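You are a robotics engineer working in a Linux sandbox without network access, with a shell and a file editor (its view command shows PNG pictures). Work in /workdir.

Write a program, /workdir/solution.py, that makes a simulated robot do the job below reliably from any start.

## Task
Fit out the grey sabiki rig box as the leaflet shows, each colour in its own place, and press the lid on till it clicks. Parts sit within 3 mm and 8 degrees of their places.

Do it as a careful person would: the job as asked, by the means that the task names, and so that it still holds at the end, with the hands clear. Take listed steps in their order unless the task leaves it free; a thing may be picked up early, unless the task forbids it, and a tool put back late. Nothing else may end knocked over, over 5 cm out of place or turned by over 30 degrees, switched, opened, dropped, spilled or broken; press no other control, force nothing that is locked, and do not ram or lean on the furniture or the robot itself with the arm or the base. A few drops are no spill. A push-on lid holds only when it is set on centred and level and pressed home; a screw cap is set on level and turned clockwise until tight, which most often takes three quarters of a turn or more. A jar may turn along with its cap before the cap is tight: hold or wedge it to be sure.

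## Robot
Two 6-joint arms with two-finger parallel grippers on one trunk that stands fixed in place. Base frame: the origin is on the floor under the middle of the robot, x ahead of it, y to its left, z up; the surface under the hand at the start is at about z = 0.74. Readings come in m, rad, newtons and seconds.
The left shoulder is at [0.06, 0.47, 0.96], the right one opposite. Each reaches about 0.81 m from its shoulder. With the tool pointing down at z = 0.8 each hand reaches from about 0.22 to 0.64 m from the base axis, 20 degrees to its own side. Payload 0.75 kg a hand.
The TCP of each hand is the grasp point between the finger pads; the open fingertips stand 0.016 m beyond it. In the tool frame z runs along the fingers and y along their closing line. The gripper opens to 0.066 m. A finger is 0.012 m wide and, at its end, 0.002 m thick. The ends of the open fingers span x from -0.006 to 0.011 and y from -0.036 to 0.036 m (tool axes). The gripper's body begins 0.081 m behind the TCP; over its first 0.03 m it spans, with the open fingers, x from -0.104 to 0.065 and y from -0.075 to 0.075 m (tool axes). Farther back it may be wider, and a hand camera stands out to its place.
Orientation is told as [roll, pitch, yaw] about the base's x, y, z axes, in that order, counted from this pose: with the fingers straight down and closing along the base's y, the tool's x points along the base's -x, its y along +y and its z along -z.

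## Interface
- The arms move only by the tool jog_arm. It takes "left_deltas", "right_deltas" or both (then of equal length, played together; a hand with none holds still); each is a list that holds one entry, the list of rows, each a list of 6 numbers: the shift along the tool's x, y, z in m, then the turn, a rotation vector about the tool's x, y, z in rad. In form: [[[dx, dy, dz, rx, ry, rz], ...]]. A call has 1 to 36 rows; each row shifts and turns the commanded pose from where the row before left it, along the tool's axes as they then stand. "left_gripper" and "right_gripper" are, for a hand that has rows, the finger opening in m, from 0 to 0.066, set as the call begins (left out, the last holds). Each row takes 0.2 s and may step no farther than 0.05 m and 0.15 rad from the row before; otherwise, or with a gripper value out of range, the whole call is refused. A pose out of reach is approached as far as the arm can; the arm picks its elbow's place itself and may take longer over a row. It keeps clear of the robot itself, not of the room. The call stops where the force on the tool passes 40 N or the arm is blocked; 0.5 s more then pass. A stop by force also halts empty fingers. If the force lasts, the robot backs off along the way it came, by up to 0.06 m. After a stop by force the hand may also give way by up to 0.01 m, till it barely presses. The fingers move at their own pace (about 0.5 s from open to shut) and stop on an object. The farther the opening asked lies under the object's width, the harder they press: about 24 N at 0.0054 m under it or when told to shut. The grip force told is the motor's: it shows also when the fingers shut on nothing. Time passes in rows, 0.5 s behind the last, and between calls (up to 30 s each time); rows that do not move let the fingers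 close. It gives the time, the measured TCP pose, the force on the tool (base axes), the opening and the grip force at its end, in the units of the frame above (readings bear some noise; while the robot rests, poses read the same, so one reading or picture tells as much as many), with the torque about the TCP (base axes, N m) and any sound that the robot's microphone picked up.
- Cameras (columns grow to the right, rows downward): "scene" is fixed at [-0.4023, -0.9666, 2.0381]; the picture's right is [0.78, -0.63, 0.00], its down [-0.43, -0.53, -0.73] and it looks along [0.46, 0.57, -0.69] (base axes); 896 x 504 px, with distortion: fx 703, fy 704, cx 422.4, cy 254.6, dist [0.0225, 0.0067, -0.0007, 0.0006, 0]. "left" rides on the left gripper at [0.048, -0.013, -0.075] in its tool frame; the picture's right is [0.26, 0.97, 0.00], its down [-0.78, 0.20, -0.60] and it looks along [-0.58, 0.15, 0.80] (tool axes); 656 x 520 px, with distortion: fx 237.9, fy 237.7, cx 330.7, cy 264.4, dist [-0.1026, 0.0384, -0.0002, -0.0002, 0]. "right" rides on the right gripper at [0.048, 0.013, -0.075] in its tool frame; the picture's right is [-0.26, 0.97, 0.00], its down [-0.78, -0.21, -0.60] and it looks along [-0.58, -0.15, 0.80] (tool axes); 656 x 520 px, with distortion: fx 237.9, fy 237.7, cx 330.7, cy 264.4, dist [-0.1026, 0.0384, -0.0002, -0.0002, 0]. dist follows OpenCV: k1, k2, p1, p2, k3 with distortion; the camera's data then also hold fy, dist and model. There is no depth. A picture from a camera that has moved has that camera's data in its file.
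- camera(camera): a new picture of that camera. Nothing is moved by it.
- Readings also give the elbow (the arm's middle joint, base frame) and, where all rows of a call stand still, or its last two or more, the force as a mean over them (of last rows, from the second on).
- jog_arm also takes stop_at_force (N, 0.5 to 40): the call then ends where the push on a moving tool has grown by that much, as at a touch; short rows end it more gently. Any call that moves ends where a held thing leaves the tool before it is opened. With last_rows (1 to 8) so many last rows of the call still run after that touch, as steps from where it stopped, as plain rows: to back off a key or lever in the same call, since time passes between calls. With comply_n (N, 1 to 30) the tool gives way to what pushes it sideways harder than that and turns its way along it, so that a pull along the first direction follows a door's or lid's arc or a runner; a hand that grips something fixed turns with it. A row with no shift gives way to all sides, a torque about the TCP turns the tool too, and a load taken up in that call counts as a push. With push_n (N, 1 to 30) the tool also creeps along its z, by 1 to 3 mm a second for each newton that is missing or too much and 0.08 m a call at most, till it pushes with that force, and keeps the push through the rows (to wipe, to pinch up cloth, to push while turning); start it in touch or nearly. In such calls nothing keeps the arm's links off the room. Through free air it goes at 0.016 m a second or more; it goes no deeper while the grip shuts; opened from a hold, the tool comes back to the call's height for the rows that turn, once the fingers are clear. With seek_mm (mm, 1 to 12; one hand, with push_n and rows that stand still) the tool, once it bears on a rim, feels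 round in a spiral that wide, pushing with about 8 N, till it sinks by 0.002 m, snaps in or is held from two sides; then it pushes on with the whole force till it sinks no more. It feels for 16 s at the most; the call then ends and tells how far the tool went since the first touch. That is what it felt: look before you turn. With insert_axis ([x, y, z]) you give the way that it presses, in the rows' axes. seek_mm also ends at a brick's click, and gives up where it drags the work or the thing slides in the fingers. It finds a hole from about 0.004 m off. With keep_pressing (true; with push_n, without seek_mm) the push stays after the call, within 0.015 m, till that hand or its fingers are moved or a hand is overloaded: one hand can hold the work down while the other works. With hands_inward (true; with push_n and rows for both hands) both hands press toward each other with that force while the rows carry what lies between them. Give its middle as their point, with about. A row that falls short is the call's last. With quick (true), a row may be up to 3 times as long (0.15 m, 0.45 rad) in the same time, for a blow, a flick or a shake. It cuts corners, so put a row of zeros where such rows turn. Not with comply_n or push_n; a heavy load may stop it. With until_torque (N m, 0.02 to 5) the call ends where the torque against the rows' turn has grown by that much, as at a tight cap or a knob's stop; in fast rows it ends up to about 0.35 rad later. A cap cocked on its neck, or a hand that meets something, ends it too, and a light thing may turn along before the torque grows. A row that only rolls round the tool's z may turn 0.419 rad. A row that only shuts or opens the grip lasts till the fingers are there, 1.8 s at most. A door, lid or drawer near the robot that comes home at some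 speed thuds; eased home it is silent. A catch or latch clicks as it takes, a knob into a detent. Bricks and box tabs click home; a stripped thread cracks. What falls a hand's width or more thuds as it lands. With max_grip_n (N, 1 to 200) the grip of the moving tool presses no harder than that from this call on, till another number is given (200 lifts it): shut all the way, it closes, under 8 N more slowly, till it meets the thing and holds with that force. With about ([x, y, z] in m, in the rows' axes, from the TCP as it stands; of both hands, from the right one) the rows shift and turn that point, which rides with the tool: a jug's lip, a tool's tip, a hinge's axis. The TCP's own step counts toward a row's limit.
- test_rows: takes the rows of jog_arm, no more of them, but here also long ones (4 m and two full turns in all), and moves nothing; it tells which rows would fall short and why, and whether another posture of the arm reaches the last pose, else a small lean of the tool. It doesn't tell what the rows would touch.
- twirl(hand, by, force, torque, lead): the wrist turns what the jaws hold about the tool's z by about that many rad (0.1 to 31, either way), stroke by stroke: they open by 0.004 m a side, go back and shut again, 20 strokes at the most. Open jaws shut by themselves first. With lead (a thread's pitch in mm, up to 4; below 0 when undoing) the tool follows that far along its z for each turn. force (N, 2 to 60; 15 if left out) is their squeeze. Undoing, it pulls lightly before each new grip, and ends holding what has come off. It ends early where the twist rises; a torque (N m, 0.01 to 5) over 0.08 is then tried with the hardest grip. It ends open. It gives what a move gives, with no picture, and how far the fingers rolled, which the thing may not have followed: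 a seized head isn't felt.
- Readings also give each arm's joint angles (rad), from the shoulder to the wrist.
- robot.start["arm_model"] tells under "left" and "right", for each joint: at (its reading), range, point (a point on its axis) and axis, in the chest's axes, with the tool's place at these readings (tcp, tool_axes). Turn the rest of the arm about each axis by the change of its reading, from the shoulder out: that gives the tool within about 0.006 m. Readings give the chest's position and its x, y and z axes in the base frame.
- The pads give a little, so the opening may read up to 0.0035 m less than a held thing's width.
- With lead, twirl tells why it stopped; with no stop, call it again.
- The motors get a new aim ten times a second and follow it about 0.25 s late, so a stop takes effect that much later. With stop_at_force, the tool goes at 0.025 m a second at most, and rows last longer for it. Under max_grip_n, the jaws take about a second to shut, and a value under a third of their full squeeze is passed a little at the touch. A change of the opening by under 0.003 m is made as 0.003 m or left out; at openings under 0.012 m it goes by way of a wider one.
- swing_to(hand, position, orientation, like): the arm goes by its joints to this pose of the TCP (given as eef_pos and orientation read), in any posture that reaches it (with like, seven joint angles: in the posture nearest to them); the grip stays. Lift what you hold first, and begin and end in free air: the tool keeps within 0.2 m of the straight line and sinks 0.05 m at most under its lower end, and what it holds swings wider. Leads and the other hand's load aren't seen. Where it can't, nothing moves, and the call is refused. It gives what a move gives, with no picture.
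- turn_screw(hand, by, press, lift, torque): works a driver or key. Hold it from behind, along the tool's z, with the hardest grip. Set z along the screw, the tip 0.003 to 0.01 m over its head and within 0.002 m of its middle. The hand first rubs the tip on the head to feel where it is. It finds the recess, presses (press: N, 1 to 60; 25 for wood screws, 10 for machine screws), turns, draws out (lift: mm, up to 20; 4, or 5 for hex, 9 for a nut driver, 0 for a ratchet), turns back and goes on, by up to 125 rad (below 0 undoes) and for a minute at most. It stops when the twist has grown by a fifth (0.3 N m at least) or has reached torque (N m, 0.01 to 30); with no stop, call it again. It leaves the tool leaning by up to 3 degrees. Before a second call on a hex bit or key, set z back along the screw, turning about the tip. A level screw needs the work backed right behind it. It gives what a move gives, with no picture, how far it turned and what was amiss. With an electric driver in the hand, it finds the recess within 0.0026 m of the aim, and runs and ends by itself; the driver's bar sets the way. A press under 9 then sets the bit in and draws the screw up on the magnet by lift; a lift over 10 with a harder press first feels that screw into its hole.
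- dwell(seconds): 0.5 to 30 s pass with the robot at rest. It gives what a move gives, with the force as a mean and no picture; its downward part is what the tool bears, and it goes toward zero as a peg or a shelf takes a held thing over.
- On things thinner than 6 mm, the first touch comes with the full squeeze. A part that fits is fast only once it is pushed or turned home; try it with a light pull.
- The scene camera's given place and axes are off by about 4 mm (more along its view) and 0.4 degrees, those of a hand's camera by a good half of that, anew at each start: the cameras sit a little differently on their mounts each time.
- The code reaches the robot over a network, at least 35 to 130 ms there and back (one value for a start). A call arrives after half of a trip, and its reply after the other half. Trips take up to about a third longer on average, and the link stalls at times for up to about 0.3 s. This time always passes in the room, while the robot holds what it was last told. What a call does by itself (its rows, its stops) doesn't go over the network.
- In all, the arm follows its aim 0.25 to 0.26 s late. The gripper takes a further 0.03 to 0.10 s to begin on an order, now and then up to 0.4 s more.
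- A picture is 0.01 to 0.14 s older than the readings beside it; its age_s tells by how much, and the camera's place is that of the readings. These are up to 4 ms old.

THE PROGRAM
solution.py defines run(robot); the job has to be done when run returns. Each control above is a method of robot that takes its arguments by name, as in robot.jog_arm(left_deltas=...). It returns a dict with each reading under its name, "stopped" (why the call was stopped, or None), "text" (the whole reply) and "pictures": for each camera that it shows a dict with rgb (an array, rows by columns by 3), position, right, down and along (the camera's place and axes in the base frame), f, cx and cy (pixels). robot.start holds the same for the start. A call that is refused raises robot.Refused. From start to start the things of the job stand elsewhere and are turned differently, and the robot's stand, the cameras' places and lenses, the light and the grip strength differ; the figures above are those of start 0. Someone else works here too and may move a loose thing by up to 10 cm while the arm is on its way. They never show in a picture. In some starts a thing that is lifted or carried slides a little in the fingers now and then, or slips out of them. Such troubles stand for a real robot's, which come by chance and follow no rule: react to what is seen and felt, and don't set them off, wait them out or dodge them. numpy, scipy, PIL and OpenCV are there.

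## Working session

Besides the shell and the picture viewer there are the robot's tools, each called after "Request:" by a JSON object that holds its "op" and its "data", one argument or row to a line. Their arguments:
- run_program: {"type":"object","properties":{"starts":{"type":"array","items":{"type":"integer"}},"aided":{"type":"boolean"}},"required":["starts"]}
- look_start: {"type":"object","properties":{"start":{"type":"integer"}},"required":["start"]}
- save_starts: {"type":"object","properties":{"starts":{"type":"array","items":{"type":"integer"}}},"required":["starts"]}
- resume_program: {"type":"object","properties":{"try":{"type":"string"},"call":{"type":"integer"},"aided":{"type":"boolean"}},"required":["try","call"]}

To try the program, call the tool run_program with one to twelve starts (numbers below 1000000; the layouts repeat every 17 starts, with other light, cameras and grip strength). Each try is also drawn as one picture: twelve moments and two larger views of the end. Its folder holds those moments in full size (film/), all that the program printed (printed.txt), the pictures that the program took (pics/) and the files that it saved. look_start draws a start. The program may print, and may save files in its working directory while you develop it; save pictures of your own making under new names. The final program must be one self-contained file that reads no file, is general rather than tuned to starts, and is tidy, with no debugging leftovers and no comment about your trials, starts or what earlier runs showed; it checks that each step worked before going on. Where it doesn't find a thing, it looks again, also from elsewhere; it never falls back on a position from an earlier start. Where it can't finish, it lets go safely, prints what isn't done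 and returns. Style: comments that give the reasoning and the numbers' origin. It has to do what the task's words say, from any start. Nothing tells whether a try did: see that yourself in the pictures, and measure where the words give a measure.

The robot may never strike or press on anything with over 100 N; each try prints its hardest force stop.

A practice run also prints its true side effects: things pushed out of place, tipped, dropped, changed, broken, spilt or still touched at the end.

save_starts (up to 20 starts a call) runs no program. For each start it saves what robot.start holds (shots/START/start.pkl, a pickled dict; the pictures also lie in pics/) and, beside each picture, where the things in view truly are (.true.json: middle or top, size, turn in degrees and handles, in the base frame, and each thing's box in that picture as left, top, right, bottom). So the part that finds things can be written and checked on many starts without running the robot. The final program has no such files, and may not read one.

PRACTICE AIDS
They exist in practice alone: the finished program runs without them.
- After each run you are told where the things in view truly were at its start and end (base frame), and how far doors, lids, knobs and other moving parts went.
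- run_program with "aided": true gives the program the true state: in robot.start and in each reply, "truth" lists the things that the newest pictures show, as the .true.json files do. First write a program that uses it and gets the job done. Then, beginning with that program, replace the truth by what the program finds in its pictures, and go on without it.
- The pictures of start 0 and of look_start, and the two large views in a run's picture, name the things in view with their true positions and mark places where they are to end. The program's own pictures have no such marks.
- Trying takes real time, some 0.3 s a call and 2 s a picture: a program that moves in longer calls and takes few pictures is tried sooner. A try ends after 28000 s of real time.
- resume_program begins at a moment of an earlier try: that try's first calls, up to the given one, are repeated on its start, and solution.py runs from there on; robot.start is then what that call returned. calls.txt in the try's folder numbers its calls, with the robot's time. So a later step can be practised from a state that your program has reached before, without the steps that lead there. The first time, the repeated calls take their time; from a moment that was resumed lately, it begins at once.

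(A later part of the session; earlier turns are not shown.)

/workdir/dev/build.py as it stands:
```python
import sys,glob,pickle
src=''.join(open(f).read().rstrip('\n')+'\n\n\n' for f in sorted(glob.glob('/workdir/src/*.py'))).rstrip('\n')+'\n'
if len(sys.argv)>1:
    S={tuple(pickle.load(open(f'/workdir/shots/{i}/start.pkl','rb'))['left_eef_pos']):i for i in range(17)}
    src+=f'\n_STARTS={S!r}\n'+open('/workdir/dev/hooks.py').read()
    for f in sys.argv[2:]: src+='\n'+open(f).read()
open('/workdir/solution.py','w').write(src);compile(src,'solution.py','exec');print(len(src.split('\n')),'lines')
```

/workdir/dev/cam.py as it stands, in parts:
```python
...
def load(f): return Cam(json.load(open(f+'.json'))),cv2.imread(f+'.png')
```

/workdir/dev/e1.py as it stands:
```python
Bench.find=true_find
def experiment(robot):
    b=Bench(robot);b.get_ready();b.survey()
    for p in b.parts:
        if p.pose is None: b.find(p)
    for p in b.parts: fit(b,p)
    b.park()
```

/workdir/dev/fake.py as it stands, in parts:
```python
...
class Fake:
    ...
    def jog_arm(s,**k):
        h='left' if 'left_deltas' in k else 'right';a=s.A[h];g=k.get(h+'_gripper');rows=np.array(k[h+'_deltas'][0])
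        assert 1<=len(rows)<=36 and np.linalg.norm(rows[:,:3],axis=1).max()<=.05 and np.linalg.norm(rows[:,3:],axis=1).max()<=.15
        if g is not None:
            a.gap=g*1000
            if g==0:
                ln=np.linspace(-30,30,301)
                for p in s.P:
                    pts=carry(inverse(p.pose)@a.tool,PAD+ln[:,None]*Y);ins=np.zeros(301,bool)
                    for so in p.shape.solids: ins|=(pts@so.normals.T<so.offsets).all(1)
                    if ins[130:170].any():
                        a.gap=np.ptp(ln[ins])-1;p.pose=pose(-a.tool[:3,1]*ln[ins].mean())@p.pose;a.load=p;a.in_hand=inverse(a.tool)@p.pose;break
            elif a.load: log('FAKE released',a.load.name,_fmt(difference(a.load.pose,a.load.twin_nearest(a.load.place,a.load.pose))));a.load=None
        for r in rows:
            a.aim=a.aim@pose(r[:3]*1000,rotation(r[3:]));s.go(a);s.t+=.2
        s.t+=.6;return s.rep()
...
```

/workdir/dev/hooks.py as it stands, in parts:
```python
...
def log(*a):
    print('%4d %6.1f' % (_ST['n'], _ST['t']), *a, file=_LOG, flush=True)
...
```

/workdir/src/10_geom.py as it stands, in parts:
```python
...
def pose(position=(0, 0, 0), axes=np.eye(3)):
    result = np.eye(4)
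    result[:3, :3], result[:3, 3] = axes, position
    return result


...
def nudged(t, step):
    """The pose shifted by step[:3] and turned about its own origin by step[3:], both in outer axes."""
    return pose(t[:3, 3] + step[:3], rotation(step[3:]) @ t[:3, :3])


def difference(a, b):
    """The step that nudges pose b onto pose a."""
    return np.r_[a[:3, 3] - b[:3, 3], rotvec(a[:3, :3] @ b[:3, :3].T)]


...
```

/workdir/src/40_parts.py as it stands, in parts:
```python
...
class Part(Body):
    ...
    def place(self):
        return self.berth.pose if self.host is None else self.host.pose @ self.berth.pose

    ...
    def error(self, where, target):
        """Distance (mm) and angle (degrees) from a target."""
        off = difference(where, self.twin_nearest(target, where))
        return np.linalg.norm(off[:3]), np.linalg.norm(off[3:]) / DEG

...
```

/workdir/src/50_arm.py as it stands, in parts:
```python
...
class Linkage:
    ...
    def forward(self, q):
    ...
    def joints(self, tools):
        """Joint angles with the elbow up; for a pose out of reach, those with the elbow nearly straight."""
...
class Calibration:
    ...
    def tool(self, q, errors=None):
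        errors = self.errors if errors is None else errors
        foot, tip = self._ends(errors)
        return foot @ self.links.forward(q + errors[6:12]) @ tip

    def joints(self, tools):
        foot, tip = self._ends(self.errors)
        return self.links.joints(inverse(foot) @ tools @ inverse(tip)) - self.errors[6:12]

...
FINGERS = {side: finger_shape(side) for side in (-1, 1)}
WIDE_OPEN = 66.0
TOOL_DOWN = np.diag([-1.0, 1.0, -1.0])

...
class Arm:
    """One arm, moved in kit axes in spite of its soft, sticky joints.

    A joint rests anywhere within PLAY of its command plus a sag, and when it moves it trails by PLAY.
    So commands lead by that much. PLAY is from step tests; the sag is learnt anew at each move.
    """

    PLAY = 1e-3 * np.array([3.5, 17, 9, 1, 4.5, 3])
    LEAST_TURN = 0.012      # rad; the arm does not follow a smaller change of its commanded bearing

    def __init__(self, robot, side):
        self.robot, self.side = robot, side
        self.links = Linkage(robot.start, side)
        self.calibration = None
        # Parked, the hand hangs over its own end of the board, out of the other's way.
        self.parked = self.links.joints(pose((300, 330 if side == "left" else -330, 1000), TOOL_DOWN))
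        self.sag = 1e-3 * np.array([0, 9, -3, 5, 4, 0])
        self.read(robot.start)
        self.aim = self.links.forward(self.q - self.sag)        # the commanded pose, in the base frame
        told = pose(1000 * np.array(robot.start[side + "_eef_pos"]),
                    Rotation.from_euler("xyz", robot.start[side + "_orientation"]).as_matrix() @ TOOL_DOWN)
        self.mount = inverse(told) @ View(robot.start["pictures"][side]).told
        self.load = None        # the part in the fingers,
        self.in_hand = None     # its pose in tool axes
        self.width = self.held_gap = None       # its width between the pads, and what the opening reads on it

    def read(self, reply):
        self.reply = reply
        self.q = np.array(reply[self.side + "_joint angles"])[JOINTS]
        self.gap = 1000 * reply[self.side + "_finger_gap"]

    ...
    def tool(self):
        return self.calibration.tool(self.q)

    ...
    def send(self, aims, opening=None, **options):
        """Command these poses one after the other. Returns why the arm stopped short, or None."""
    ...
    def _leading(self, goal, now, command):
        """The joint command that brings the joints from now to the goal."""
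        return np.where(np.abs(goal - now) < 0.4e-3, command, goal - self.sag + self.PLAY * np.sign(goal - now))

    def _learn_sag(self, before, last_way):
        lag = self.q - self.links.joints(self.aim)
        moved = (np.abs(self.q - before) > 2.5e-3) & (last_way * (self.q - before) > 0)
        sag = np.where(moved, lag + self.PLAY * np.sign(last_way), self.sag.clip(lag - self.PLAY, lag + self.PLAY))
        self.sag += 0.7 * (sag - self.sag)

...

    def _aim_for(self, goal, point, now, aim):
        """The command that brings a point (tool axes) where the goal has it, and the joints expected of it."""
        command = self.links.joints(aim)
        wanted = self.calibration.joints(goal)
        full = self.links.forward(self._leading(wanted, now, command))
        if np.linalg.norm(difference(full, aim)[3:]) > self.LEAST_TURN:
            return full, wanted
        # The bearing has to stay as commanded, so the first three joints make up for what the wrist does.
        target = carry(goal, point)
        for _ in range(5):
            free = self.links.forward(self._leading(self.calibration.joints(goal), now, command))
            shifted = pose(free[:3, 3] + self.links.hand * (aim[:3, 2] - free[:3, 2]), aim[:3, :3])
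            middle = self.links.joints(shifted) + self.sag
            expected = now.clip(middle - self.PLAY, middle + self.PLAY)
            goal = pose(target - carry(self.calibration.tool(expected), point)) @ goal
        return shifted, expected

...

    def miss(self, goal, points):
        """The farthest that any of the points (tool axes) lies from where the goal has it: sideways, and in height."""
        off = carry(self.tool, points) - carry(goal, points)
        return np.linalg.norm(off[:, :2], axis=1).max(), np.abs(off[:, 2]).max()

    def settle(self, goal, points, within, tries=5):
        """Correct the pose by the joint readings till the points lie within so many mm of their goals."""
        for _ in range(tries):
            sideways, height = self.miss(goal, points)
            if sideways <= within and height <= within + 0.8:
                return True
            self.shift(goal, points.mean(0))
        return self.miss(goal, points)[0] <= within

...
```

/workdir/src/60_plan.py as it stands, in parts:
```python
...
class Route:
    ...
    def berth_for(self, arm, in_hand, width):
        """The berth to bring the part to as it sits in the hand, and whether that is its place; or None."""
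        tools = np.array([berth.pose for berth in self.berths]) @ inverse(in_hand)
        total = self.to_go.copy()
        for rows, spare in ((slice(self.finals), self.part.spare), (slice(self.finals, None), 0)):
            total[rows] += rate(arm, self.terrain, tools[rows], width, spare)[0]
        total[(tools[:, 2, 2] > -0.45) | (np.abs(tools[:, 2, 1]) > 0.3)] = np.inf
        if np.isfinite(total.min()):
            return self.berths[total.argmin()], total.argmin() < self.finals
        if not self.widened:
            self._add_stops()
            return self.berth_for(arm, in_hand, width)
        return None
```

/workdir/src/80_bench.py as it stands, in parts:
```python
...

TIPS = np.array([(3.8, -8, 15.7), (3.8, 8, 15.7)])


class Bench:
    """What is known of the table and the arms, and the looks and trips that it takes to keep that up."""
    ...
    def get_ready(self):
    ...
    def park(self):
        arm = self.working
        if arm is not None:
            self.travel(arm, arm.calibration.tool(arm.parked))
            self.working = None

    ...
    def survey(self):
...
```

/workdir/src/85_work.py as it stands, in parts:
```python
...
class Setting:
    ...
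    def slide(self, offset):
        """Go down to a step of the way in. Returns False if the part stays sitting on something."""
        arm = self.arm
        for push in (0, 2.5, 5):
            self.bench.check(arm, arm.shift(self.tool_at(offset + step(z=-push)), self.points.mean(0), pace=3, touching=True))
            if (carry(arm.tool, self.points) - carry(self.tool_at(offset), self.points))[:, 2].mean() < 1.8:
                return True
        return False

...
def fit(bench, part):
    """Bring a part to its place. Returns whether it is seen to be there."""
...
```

```bash
cd /workdir; python3 - <<'E'
p='src/50_arm.py';s=open(p).read()
a=s.index("    def _aim_for(");b=s.index("    def miss(")
s=s[:a]+'''    def _expected(self, aims):
        """Where the joints come to rest under these commands."""
        middle = self.links.joints(aims) + self.sag
        return self.q.clip(middle - self.PLAY, middle + self.PLAY)

    def _aim_for(self, goal, points):
        """The command that brings the points (tool axes) nearest to where the goal has them.

        Any change of the commanded bearing comes out some mrad wrong, so a mere shift is preferred.
        The best one is sought by trial, since joints that stay within their play do not move at all.
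        """
        turned = self.links.forward(self._leading(self.calibration.joints(goal), self.q, self.links.joints(self.aim)))
        points = np.c_[np.vstack([points, points.mean(0) - 25 * Z]), np.ones(len(points) + 1)].T
        best, least = turned[:3, 3] + self.links.hand * (self.aim - turned)[:3, 2], np.inf
        for reach in (4, 2, 0.8, 0.3):
            aims = np.tile(self.aim, (400, 1, 1))
            aims[:, :3, 3] = best + reach * self.random.normal(size=(400, 3)) * (np.arange(400) > 0)[:, None]
            off = ((self.calibration.tool(self._expected(aims)) - goal) @ points)[:, :3] * [[1], [1], [0.4]]
            cost = np.sqrt((off ** 2).sum(1).mean(1)) + 0.02 * np.linalg.norm(aims[:, :3, 3] - self.aim[:3, 3], axis=1)
            best, least = aims[cost.argmin(), :3, 3], np.sqrt((off[cost.argmin()] ** 2).sum(0).mean())
        if least < self.TURN_ERROR or np.linalg.norm(difference(turned, self.aim)[3:]) < self.LEAST_TURN:
            return pose(best, self.aim[:3, :3])
        return turned

    def shift(self, goal, points=TIPS, pace=8.0, touching=False, **options):
        """A short straight move, at about 'pace' mm a row."""
        before, way = self.q, difference(goal, self.tool)
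        final = self._aim_for(goal, points)
        moves = self._expected(final) - before
        count = int(max(np.linalg.norm(way[:3]) / pace, np.linalg.norm(way[3:]) / 0.1)) + 1
        # Joints that turn round first take up their play; that is done at once, the rest evenly.
        rest = difference(self.links.forward(self.links.joints(final) - moves), final)
        if np.array_equal(final[:3, :3], self.aim[:3, :3]):
            rest = np.r_[-way[:3] @ self.calibration.footing[:3, :3], 0, 0, 0]
        aims = [nudged(final, (1 - share) * rest) for share in np.arange(1, count + 1) / count]
        stopped = self.send(aims + [final], **options)
        if not stopped and not touching:
            self._learn_sag(before, moves)
        return stopped

'''+s[b:]
s=s.replace("self.shift(goal, points.mean(0))","self.shift(goal, points)")
s=s.replace('''    LEAST_TURN = 0.012      # rad; the arm does not follow a smaller change of its commanded bearing
''','''    LEAST_TURN = 0.012      # rad; the arm does not follow a smaller change of its commanded bearing
    TURN_ERROR = 0.6        # mm that the fingers typically end off after a larger one
''')
s=s.replace('''        self.calibration = None
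''','''        self.calibration, self.random = None, np.random.default_rng(0)
''')
s=s.replace('''WIDE_OPEN = 66.0
''','''TIPS = np.array([(3.8, -8, 15.7), (3.8, 8, 15.7)])      # tool axes: two points between the fingertips
WIDE_OPEN = 66.0
''')
open(p,'w').write(s)
p='src/80_bench.py';s=open(p).read()
s=s.replace('''TIPS = np.array([(3.8, -8, 15.7), (3.8, 8, 15.7)])


''','')
open(p,'w').write(s)
p='src/85_work.py';s=open(p).read()
s=s.replace("self.points.mean(0), pace=3","self.points, pace=3")
s=s.replace("return self.berths[total.argmin()], total.argmin() < self.finals","return self.berths[total.argmin()], bool(total.argmin() < self.finals)")
open(p,'w').write(s)
p='dev/fake.py';s=open(p).read()
s=s.replace(";a.load=None\n",";a.load.pose[2,3]-=np.clip(a.load.pose[2,3]-a.load.place[2,3],-8,8)*(a.load.error(a.load.pose,a.load.place)[0]<9);a.load=None\n")
open(p,'w').write(s)
E
python3 dev/build.py dev dev/e1.py; (timeout 550 python3 dev/fake.py 13; grep -E "FIT|PRINT|Error|FAKE" tmp/fake/log.txt | cut -c1-200; sed -n 45,100p tmp/fake/log.txt | cut -c1-170)
```

```text
1790 lines
  52   60.4 FAKE released sinker rack (-0.4 0.7 3.6 | 0.4 0.3 -0.1)
  55   63.0 == FIT sinker rack True (-0.3 0.6 -0.1 | 0.5 0.3 -0.0)
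  72   86.8 FAKE released 16 mm sinker (-0.7 0.8 -0.8 | 0.6 0.3 -0.4)
  75   89.6 == FIT 16 mm sinker True (0.0 0.9 -0.8 | 0.8 -1.0 -0.1)
  90  109.8 FAKE released 14 mm sinker (-0.4 0.6 2.0 | 0.2 -0.1 0.4)
  93  112.6 == FIT 14 mm sinker True (-0.2 0.3 -0.7 | -0.4 0.1 0.0)
 108  133.0 FAKE released 12 mm sinker (-0.3 0.4 0.4 | -0.2 -0.1 -0.0)
 111  135.8 == FIT 12 mm sinker True (-0.0 0.3 -0.3 | -0.3 -0.7 -0.0)
 126  155.8 FAKE released 10 mm sinker (-0.2 0.3 -1.3 | 0.6 0.4 -0.0)
 129  158.6 == FIT 10 mm sinker True (-0.1 0.1 -0.3 | 0.2 0.1 0.0)
 150  188.0 FAKE released long divider (0.3 -0.3 -2.2 | -0.4 0.3 -0.1)
 153  191.0 == FIT long divider True (0.3 -0.1 -0.3 | -0.4 0.5 -0.1)
 177  220.6 FAKE released short divider (0.5 0.1 7.6 | 0.1 0.1 0.6)
 180  223.2 == FIT short divider True (0.5 0.1 0.1 | 0.1 -0.0 0.5)
 208  256.2 FAKE released short divider (0.5 -0.1 -0.3 | -0.3 0.3 -0.5)
 211  259.0 == FIT short divider True (0.4 -0.0 -0.0 | -0.5 0.4 -0.7)
 225  277.8 FAKE released snap carton (0.0 0.4 -0.5 | 0.1 0.1 -0.0)
 228  280.6 == FIT snap carton True (-0.1 0.3 0.4 | 0.1 0.9 0.0)
 243  303.6 FAKE released pink bead tube (0.0 0.3 -0.2 | -0.4 0.4 -0.2)
 246  306.4 == FIT pink bead tube True (-0.0 -0.0 -0.4 | -1.3 0.6 -0.1)
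 263  331.6 FAKE released green bead tube (0.3 -0.1 1.0 | 0.3 -0.2 0.4)
 266  334.4 == FIT green bead tube True (-0.3 -0.4 -0.7 | -0.4 1.1 -0.0)
 283  363.0 FAKE released purple winder (0.2 89.9 -0.5 | 0.2 -0.3 -0.1)
 308  406.2 FAKE released purple winder (0.1 -0.3 -0.6 | -0.0 -0.3 0.5)
 311  409.2 == FIT purple winder True (0.5 -0.2 -0.7 | 0.4 -0.3 0.6)
 326  433.8 FAKE released blue winder (0.0 59.1 0.2 | 0.6 -0.4 0.3)
 351  472.6 FAKE released blue winder (-0.5 -0.0 -0.1 | 0.9 0.2 0.1)
 354  475.6 == FIT blue winder True (-0.6 -0.1 -0.6 | 0.6 0.0 0.1)
 376  510.8 FAKE released teal winder (-2.0 1.9 -4.1 | -0.5 0.0 0.0)
 379  514.0 == FIT teal winder True (-1.7 1.7 0.6 | -1.2 0.0 -0.1)
 396  537.2 FAKE released green winder (-0.5 1.1 -8.2 | 1.4 -0.3 -0.1)
 399  540.4 == FIT green winder True (-0.4 0.8 0.3 | 0.4 -0.1 0.1)
 414  559.6 FAKE released yellow winder (-0.3 0.3 0.5 | -1.0 0.2 -0.0)
 417  562.8 == FIT yellow winder True (-0.5 -0.0 0.4 | -2.1 -0.0 0.1)
 433  587.8 FAKE released orange winder (-0.3 0.1 -1.0 | 0.4 -0.1 -0.3)
 436  591.0 == FIT orange winder True (-0.2 0.2 -0.3 | 0.5 0.2 -0.1)
 453  611.2 FAKE released red winder (0.5 -0.4 0.3 | 0.6 0.2 -0.0)
 456  614.0 == FIT red winder True (-0.2 -0.5 0.4 | 0.5 -0.4 0.1)
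 473  641.8 FAKE released lid (0.4 -0.1 -1.7 | 0.1 -0.0 -0.0)
 476  644.8 == FIT lid True (0.4 -0.2 0.0 | 0.0 -0.1 -0.0)
  39   48.2     shift l at [-29.6  55.3  60.9] off (-0.4 0.5 -1.5 | 0.2 0.1 -0.0) lag [  2  -7 -11   3   3  -1] F [0, 0, 0] 
  40   49.2     shift l at [-28.9  54.1  63.9] off (0.3 -0.6 1.5 | -0.2 -0.1 -0.0) lag [ 2 24  5  4 10 -1] F [0, 0, 0] 
  41   50.2     shift l at [-29.8  55.   60.9] off (-0.6 0.3 -1.5 | 0.1 0.2 -0.0) lag [  2  -7 -11   6   3  -1] F [0, 0, 0] 
  42   50.2    look l score 0.72 news (0.3 0.3 -0.0 | 0.0 0.0 0.1)
  42   50.2    load True 0.90/323 0.90/323 moved(tool) (0.0 -0.0 -0.0 | 0.1 0.0 -0.0) at [-29.7  58.7  40. ]
  43   51.2     shift l at [-28.9  54.3  61.7] off (0.3 -0.4 -0.6 | 0.9 0.9 0.3) lag [-1 -6  6  6  2 -1] F [0, 0, 0] 
  44   52.2     shift l at [-28.9  54.3  61.7] off (0.3 -0.4 -0.6 | 0.9 0.9 0.3) lag [-1  1 -4  6  4 -1] F [0, 0, 0] 
  45   53.2     shift l at [-28.9  54.3  61.7] off (0.3 -0.4 -0.6 | 0.9 0.9 0.3) lag [-1  3 -4  6  2  0] F [0, 0, 0] 
  46   54.2     shift l at [-28.9  54.3  61.7] off (0.3 -0.4 -0.6 | 0.9 0.9 0.3) lag [ 0  5 -6  6  3  0] F [0, 0, 0] 
  47   55.2     shift l at [-28.9  54.3  61.7] off (0.3 -0.4 -0.6 | 0.9 0.9 0.3) lag [-1  8 -9  6  3  0] F [0, 0, 0] 
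  48   55.2    look l score 0.71 news (0.3 0.0 0.5 | 0.0 -0.0 0.0)
  48   55.2    load True 0.90/323 0.90/323 moved(tool) (0.0 -0.0 -0.0 | -0.0 0.0 0.0) at [-29.1  57.9  41.4]
  48   55.2   lined up True part off (2.4 -0.1 24.4 | 0.9 0.8 0.3)
  49   56.4     shift l at [-29.   54.6  58. ] off (0.2 -0.1 1.6 | -0.1 -0.1 -0.1) lag [ -1  24 -11   6  11   4] F [0, 0, 0] T
  49   56.4    slide (2.2 0.0 18.5 | 0.0 0.0 0.0) True part off (2.4 -0.2 20.1 | -0.1 -0.1 -0.1)
  50   57.6     shift l at [-32.3  54.8  56.1] off (0.9 0.1 1.7 | -0.1 -0.2 -0.1) lag [ -5  24 -12   5  10   0] F [0, 0, 0] T
  50   57.6    slide (-1.8 0.0 16.5 | 0.0 0.0 0.0) True part off (-0.8 0.0 18.2 | -0.1 -0.2 -0.1)
  51   59.0     shift l at [-33.   55.1  47.5] off (0.2 0.4 -0.4 | 0.0 0.0 0.0) lag [ -5  -6 -11   4  11  -1] F [0, 0, 0] T
  51   59.0    slide (-1.8 0.0 10.0 | 0.0 0.0 0.0) True part off (-1.6 0.4 9.6 | 0.0 0.0 0.0)
  52   60.4     shift l at [-31.1  55.6  41.6] off (0.3 0.9 0.3 | 0.5 0.5 0.0) lag [ 1 -7  6  4  6  5] F [0, 0, 0] T
  52   60.4    slide (0.0 0.0 3.5 | 0.0 0.0 0.0) True part off (0.1 1.1 3.8 | 0.5 0.5 0.0)
  52   60.4 FAKE released sinker rack (-0.4 0.7 3.6 | 0.4 0.3 -0.1)
  53   61.4     fingers l 43.8 -> 43.8 N 0 {}
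  54   63.0     shift l at [-30.9  55.4  62.9] off (0.1 -0.2 0.1 | 0.9 0.8 -0.0) lag [-1 18  5  4  2  2] F [0, 0, 0] T
  55   63.0    look l score 0.69 news (-0.5 -0.5 -0.3 | 0.0 0.0 -0.1)
  55   63.0    see sinker rack True 0.89/352 0.90/352 moved (-0.3 0.6 -0.1 | 0.5 0.3 -0.0) at [-31.8  58.6  16.9]
  55   63.0 == FIT sinker rack True (-0.3 0.6 -0.1 | 0.5 0.3 -0.0)
  55   63.0  pick 16 mm sinker ('left', np.int64(670), np.float64(16.0)) cost 0.06
  56   67.8   travel l [-153.  268.   86.] z [ 0.09 -0.09 -0.99] q [ 0.62  0.11  2.23  0.05  0.67 -0.16] off (0.0 0.6 -0.4 | 0.0 0.0 0.1) gap 30.0
  57   67.8    look l score 0.77 news (0.0 -0.1 0.5 | -0.0 0.0 -0.0)
  57   67.8    see 16 mm sinker True 0.79/87 0.79/88 moved (0.0 -0.3 -0.1 | -0.2 -0.2 0.0) at [-155.   269.7   24.4]
  58   69.2     shift l at [-153.6  268.2   62.6] off (-0.2 -0.0 -0.1 | 0.3 0.2 0.2) lag [ -5  -7 -11   3  10   3] F [0, 0, 0] 
  59   69.2    look l score 0.78 news (0.1 0.0 -0.0 | -0.0 -0.0 0.0)
  59   69.2    see 16 mm sinker True 0.72/102 0.72/102 moved (0.1 -0.0 -0.1 | -0.1 0.0 -0.0) at [-154.9  269.7   24.3]
  60   70.8     shift l at [-153.4  267.9   44.2] off (-0.1 -0.2 -0.0 | 0.2 0.2 0.3) lag [ -5  -7 -11   4  10   5] F [0, 0, 0] T
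  61   71.8     fingers l 0.0 -> 15.0 N 0 {'max_grip_n': 200}
  62   71.8    look l score 0.82 news (0.0 0.2 -0.1 | 0.0 -0.0 -0.0)
  62   71.8    see 16 mm sinker True 0.69/71 moved (-0.1 0.1 -0.0 | 0.5 0.5 -0.1) at [-155.   269.8   24.3]
  63   73.4     shift l at [-152.1  266.9   63.6] off (1.2 -1.2 1.5 | 1.3 1.7 -0.2) lag [-5 24  5  6  2 -1] F [0, 0, 0] T
  63   73.4  berth (array([-31.7,  27. ,  28.2]), np.True_)
  64   78.6   travel l [-30.  25.  90.] z [ 0.09 -0.09 -0.99] q [0.84 0.9  0.85 0.   1.27 0.09] off (-0.3 0.0 -0.3 | 0.0 0.1 0.0) gap 15.0
  65   78.6    look l score 0.76 news (0.0 0.0 0.4 | -0.0 -0.1 -0.0)
  65   78.6    load True 0.74/96 0.74/95 moved(tool) (-0.1 0.0 0.0 | 0.1 -0.4 -0.0) at [-31.9  26.9  69.7]
  65   78.6    see sinker rack True 0.90/315 moved (-0.0 0.1 0.0 | -0.0 -0.0 -0.0) at [-31.8  58.7  16.9]
  66   79.8     shift l at [-28.3  22.9  79.7] off (1.9 -2.4 4.1 | -0.1 0.0 0.0) lag [-1 -7 -4  5 10  4] F [0, 0, 0] 
  67   80.8     shift l at [-31.4  26.5  73.1] off (-1.2 1.2 -2.4 | 0.7 0.7 -0.1) lag [  2  17 -11   5  11   5] F [0, 0, 0] 
  68   81.8     shift l at [-30.1  25.1  75.5] off (0.1 -0.2 -0.1 | 0.4 0.4 -0.1) lag [1 1 5 5 3 4] F [0, 0, 0] 
  69   81.8    look l score 0.78 news (0.2 0.5 -0.6 | 0.1 -0.0 0.0)
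  69   81.8    load True 0.65/103 0.65/103 moved(tool) (-0.2 0.1 0.2 | -0.3 -0.7 0.0) at [-31.4  27.4  54.9]
  69   81.8    see sinker rack True 0.89/293 moved (-0.1 -0.1 0.0 | 0.1 0.0 0.0) at [-31.9  58.6  17. ]
  69   81.8   lined up True part off (0.4 0.4 26.7 | 0.1 -0.3 -0.1)
  70   83.2     shift l at [-31.1  25.1  67.8] off (-0.8 -0.1 -0.4 | -0.1 -0.4 0.0) lag [ -4   6 -12   6  10   0] F [0, 0, 0] T
  70   83.2    slide (0.0 0.0 20.0 | 0.0 0.0 0.0) True part off (-0.7 -0.1 19.6 | -0.1 -0.4 0.0)
  71   85.4     shift l at [-29.6  22.1  52.5] off (0.7 -3.1 2.9 | -0.3 -0.6 -0.1) lag [-3 -6 -4  6 11  0] F [0, 0, 0] T
  72   86.8     shift l at [-30.5  25.9  46.6] off (-0.2 0.7 -0.6 | 0.1 -0.2 -0.1) lag [  1  11 -11   5  11   4] F [0, 0, 0] T
  72   86.8    slide (0.0 0.0 1.5 | 0.0 0.0 0.0) True part off (-0.2 0.7 -1.6 | 0.1 -0.2 -0.1)
```

```bash
cd /workdir; python3 - <<'E'
p='src/50_arm.py';s=open(p).read()
s=s.replace('''        rest = difference(self.links.forward(self.links.joints(final) - moves), final)
        if np.array_equal(final[:3, :3], self.aim[:3, :3]):
            rest = np.r_[-way[:3] @ self.calibration.footing[:3, :3], 0, 0, 0]
''','''        first = self.links.forward(self.links.joints(final) - moves)
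        rest = difference(first, final)
        if np.array_equal(final[:3, :3], self.aim[:3, :3]):
            rest = np.r_[rest[:3] + self.links.hand * (final - first)[:3, 2], 0, 0, 0]
''')
s=s.replace("points.mean(0) - 25 * Z","points.mean(0) - 60 * Z")
open(p,'w').write(s)
E
cat > dev/e2.py <<'E'
Bench.find=true_find
PLAN={13:['sinker rack','16 mm sinker'],1:['long divider'],2:['short divider'],5:['snap carton','pink bead tube'],6:['red winder','green winder'],7:['lid'],
      0:['sinker rack'],3:['pink bead tube'],4:['snap carton'],14:['purple winder'],15:['long divider'],16:['lid']}
def experiment(robot):
    b=Bench(robot);b.get_ready();b.survey()
    for p in b.parts:
        if p.pose is None:
            try: b.find(p)
            except Setback: log('no truth',p.name)
    for p in b.parts:
        if p.name in PLAN.get(_ST['start'],[]): fit(b,p)
    b.park()
E
python3 dev/build.py dev dev/e2.py; (timeout 550 python3 dev/fake.py 13; grep -E "FIT|PRINT|Error|FAKE" tmp/fake/log.txt | cut -c1-200; sed -n 36,100p tmp/fake/log.txt | grep shift| cut -c1-170)
```

```text
1796 lines
  43   52.4 FAKE released sinker rack (-0.0 0.3 2.3 | 0.0 0.0 -0.0)
  46   55.0 == FIT sinker rack True (-0.1 0.2 -0.1 | -0.0 -0.0 0.0)
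  64   78.2 FAKE released 16 mm sinker (-0.8 0.1 1.9 | -0.2 -0.3 -0.4)
  67   81.0 == FIT 16 mm sinker True (-0.7 -0.3 -0.4 | -1.0 -0.3 0.1)
  34   41.0     shift l at [-139.7   71.2   55.8] off (0.4 -0.6 1.7 | -0.1 -0.1 -0.0) lag [-4 24  5  4  3  5] F [0, 0, 0] T
  37   46.2     shift l at [-28.8  55.3  62.6] off (0.4 0.5 -0.1 | -0.0 -0.2 0.1) lag [  1  -7 -12   4  10   5] F [0, 0, 0] 
  38   47.2     shift l at [-29.4  54.7  62.6] off (-0.2 -0.1 -0.1 | -0.0 -0.2 0.1) lag [-5 -7 -3  4  2 -1] F [0, 0, 0] 
  40   48.4     shift l at [-28.5  55.   57. ] off (0.7 0.2 0.3 | 0.4 0.1 0.1) lag [ 1 -6  5  4  3  5] F [0, 0, 0] T
  41   49.6     shift l at [-33.7  55.5  54.4] off (-0.5 0.7 -0.3 | 1.1 0.8 0.1) lag [ -5  22 -11   4   7  -1] F [0, 0, 0] T
  42   51.0     shift l at [-32.9  54.7  48.2] off (0.3 -0.1 0.0 | 0.6 0.3 0.1) lag [ -5   7 -11   4  10  -1] F [0, 0, 0] T
  43   52.4     shift l at [-31.   55.2  40.7] off (0.3 0.4 0.0 | 0.0 -0.2 0.0) lag [  1  -7 -12   4  11   4] F [0, 0, 0] T
  45   55.0     shift l at [-30.6  54.7  65.3] off (0.5 -0.6 2.6 | -0.2 -0.2 -0.0) lag [ 1 24  5  4  2  4] F [0, 0, 0] T
  49   61.0     shift l at [-153.6  268.5   62.2] off (-0.3 0.2 -0.5 | -0.1 0.3 0.2) lag [ -5  -6 -11   4  10   1] F [0, 0, 0] 
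  51   62.6     shift l at [-153.4  268.3   44.6] off (-0.0 0.0 0.2 | 0.4 0.4 0.3) lag [ -5  -7 -11   3  11   5] F [0, 0, 0] T
  54   65.2     shift l at [-152.5  267.6   64.1] off (0.9 -0.7 1.6 | -0.1 -0.2 0.0) lag [-5 24  5  5  2 -1] F [0, 0, 0] T
  57   71.6     shift l at [-30.5  24.8  76.3] off (-0.4 -0.4 0.1 | 0.3 0.2 0.0) lag [-4 -6 -2  6 11 -1] F [0, 0, 0] 
  58   72.6     shift l at [-29.8  25.3  76.7] off (0.4 0.1 0.5 | 0.3 0.2 0.0) lag [ 1 -6  5  5  3  5] F [0, 0, 0] 
  60   73.6     shift l at [-30.5  24.9  76.3] off (-0.4 -0.3 0.1 | 0.1 0.1 -0.0) lag [ -5  13 -11   6   2  -1] F [0, 0, 0] 
  61   74.6     shift l at [-29.8  25.5  76.3] off (0.3 0.3 0.1 | 0.1 0.1 -0.0) lag [  1  12 -11   5   3   5] F [0, 0, 0] 
  63   76.0     shift l at [-30.1  24.5  69.9] off (0.1 -0.8 1.1 | 0.1 0.2 0.0) lag [-5 -7  4  6 11 -1] F [0, 0, 0] T
  64   78.2     shift l at [-30.7  25.6  50.2] off (-0.5 0.3 -0.1 | -0.5 -0.4 0.0) lag [ -5  -6 -11   5  11  -1] F [0, 0, 0] T
  66   81.0     shift l at [-30.3  25.   79.4] off (0.4 -0.6 2.8 | -0.2 -0.2 -0.1) lag [-5 24  5  5  3  4] F [0, 0, 0] T
```

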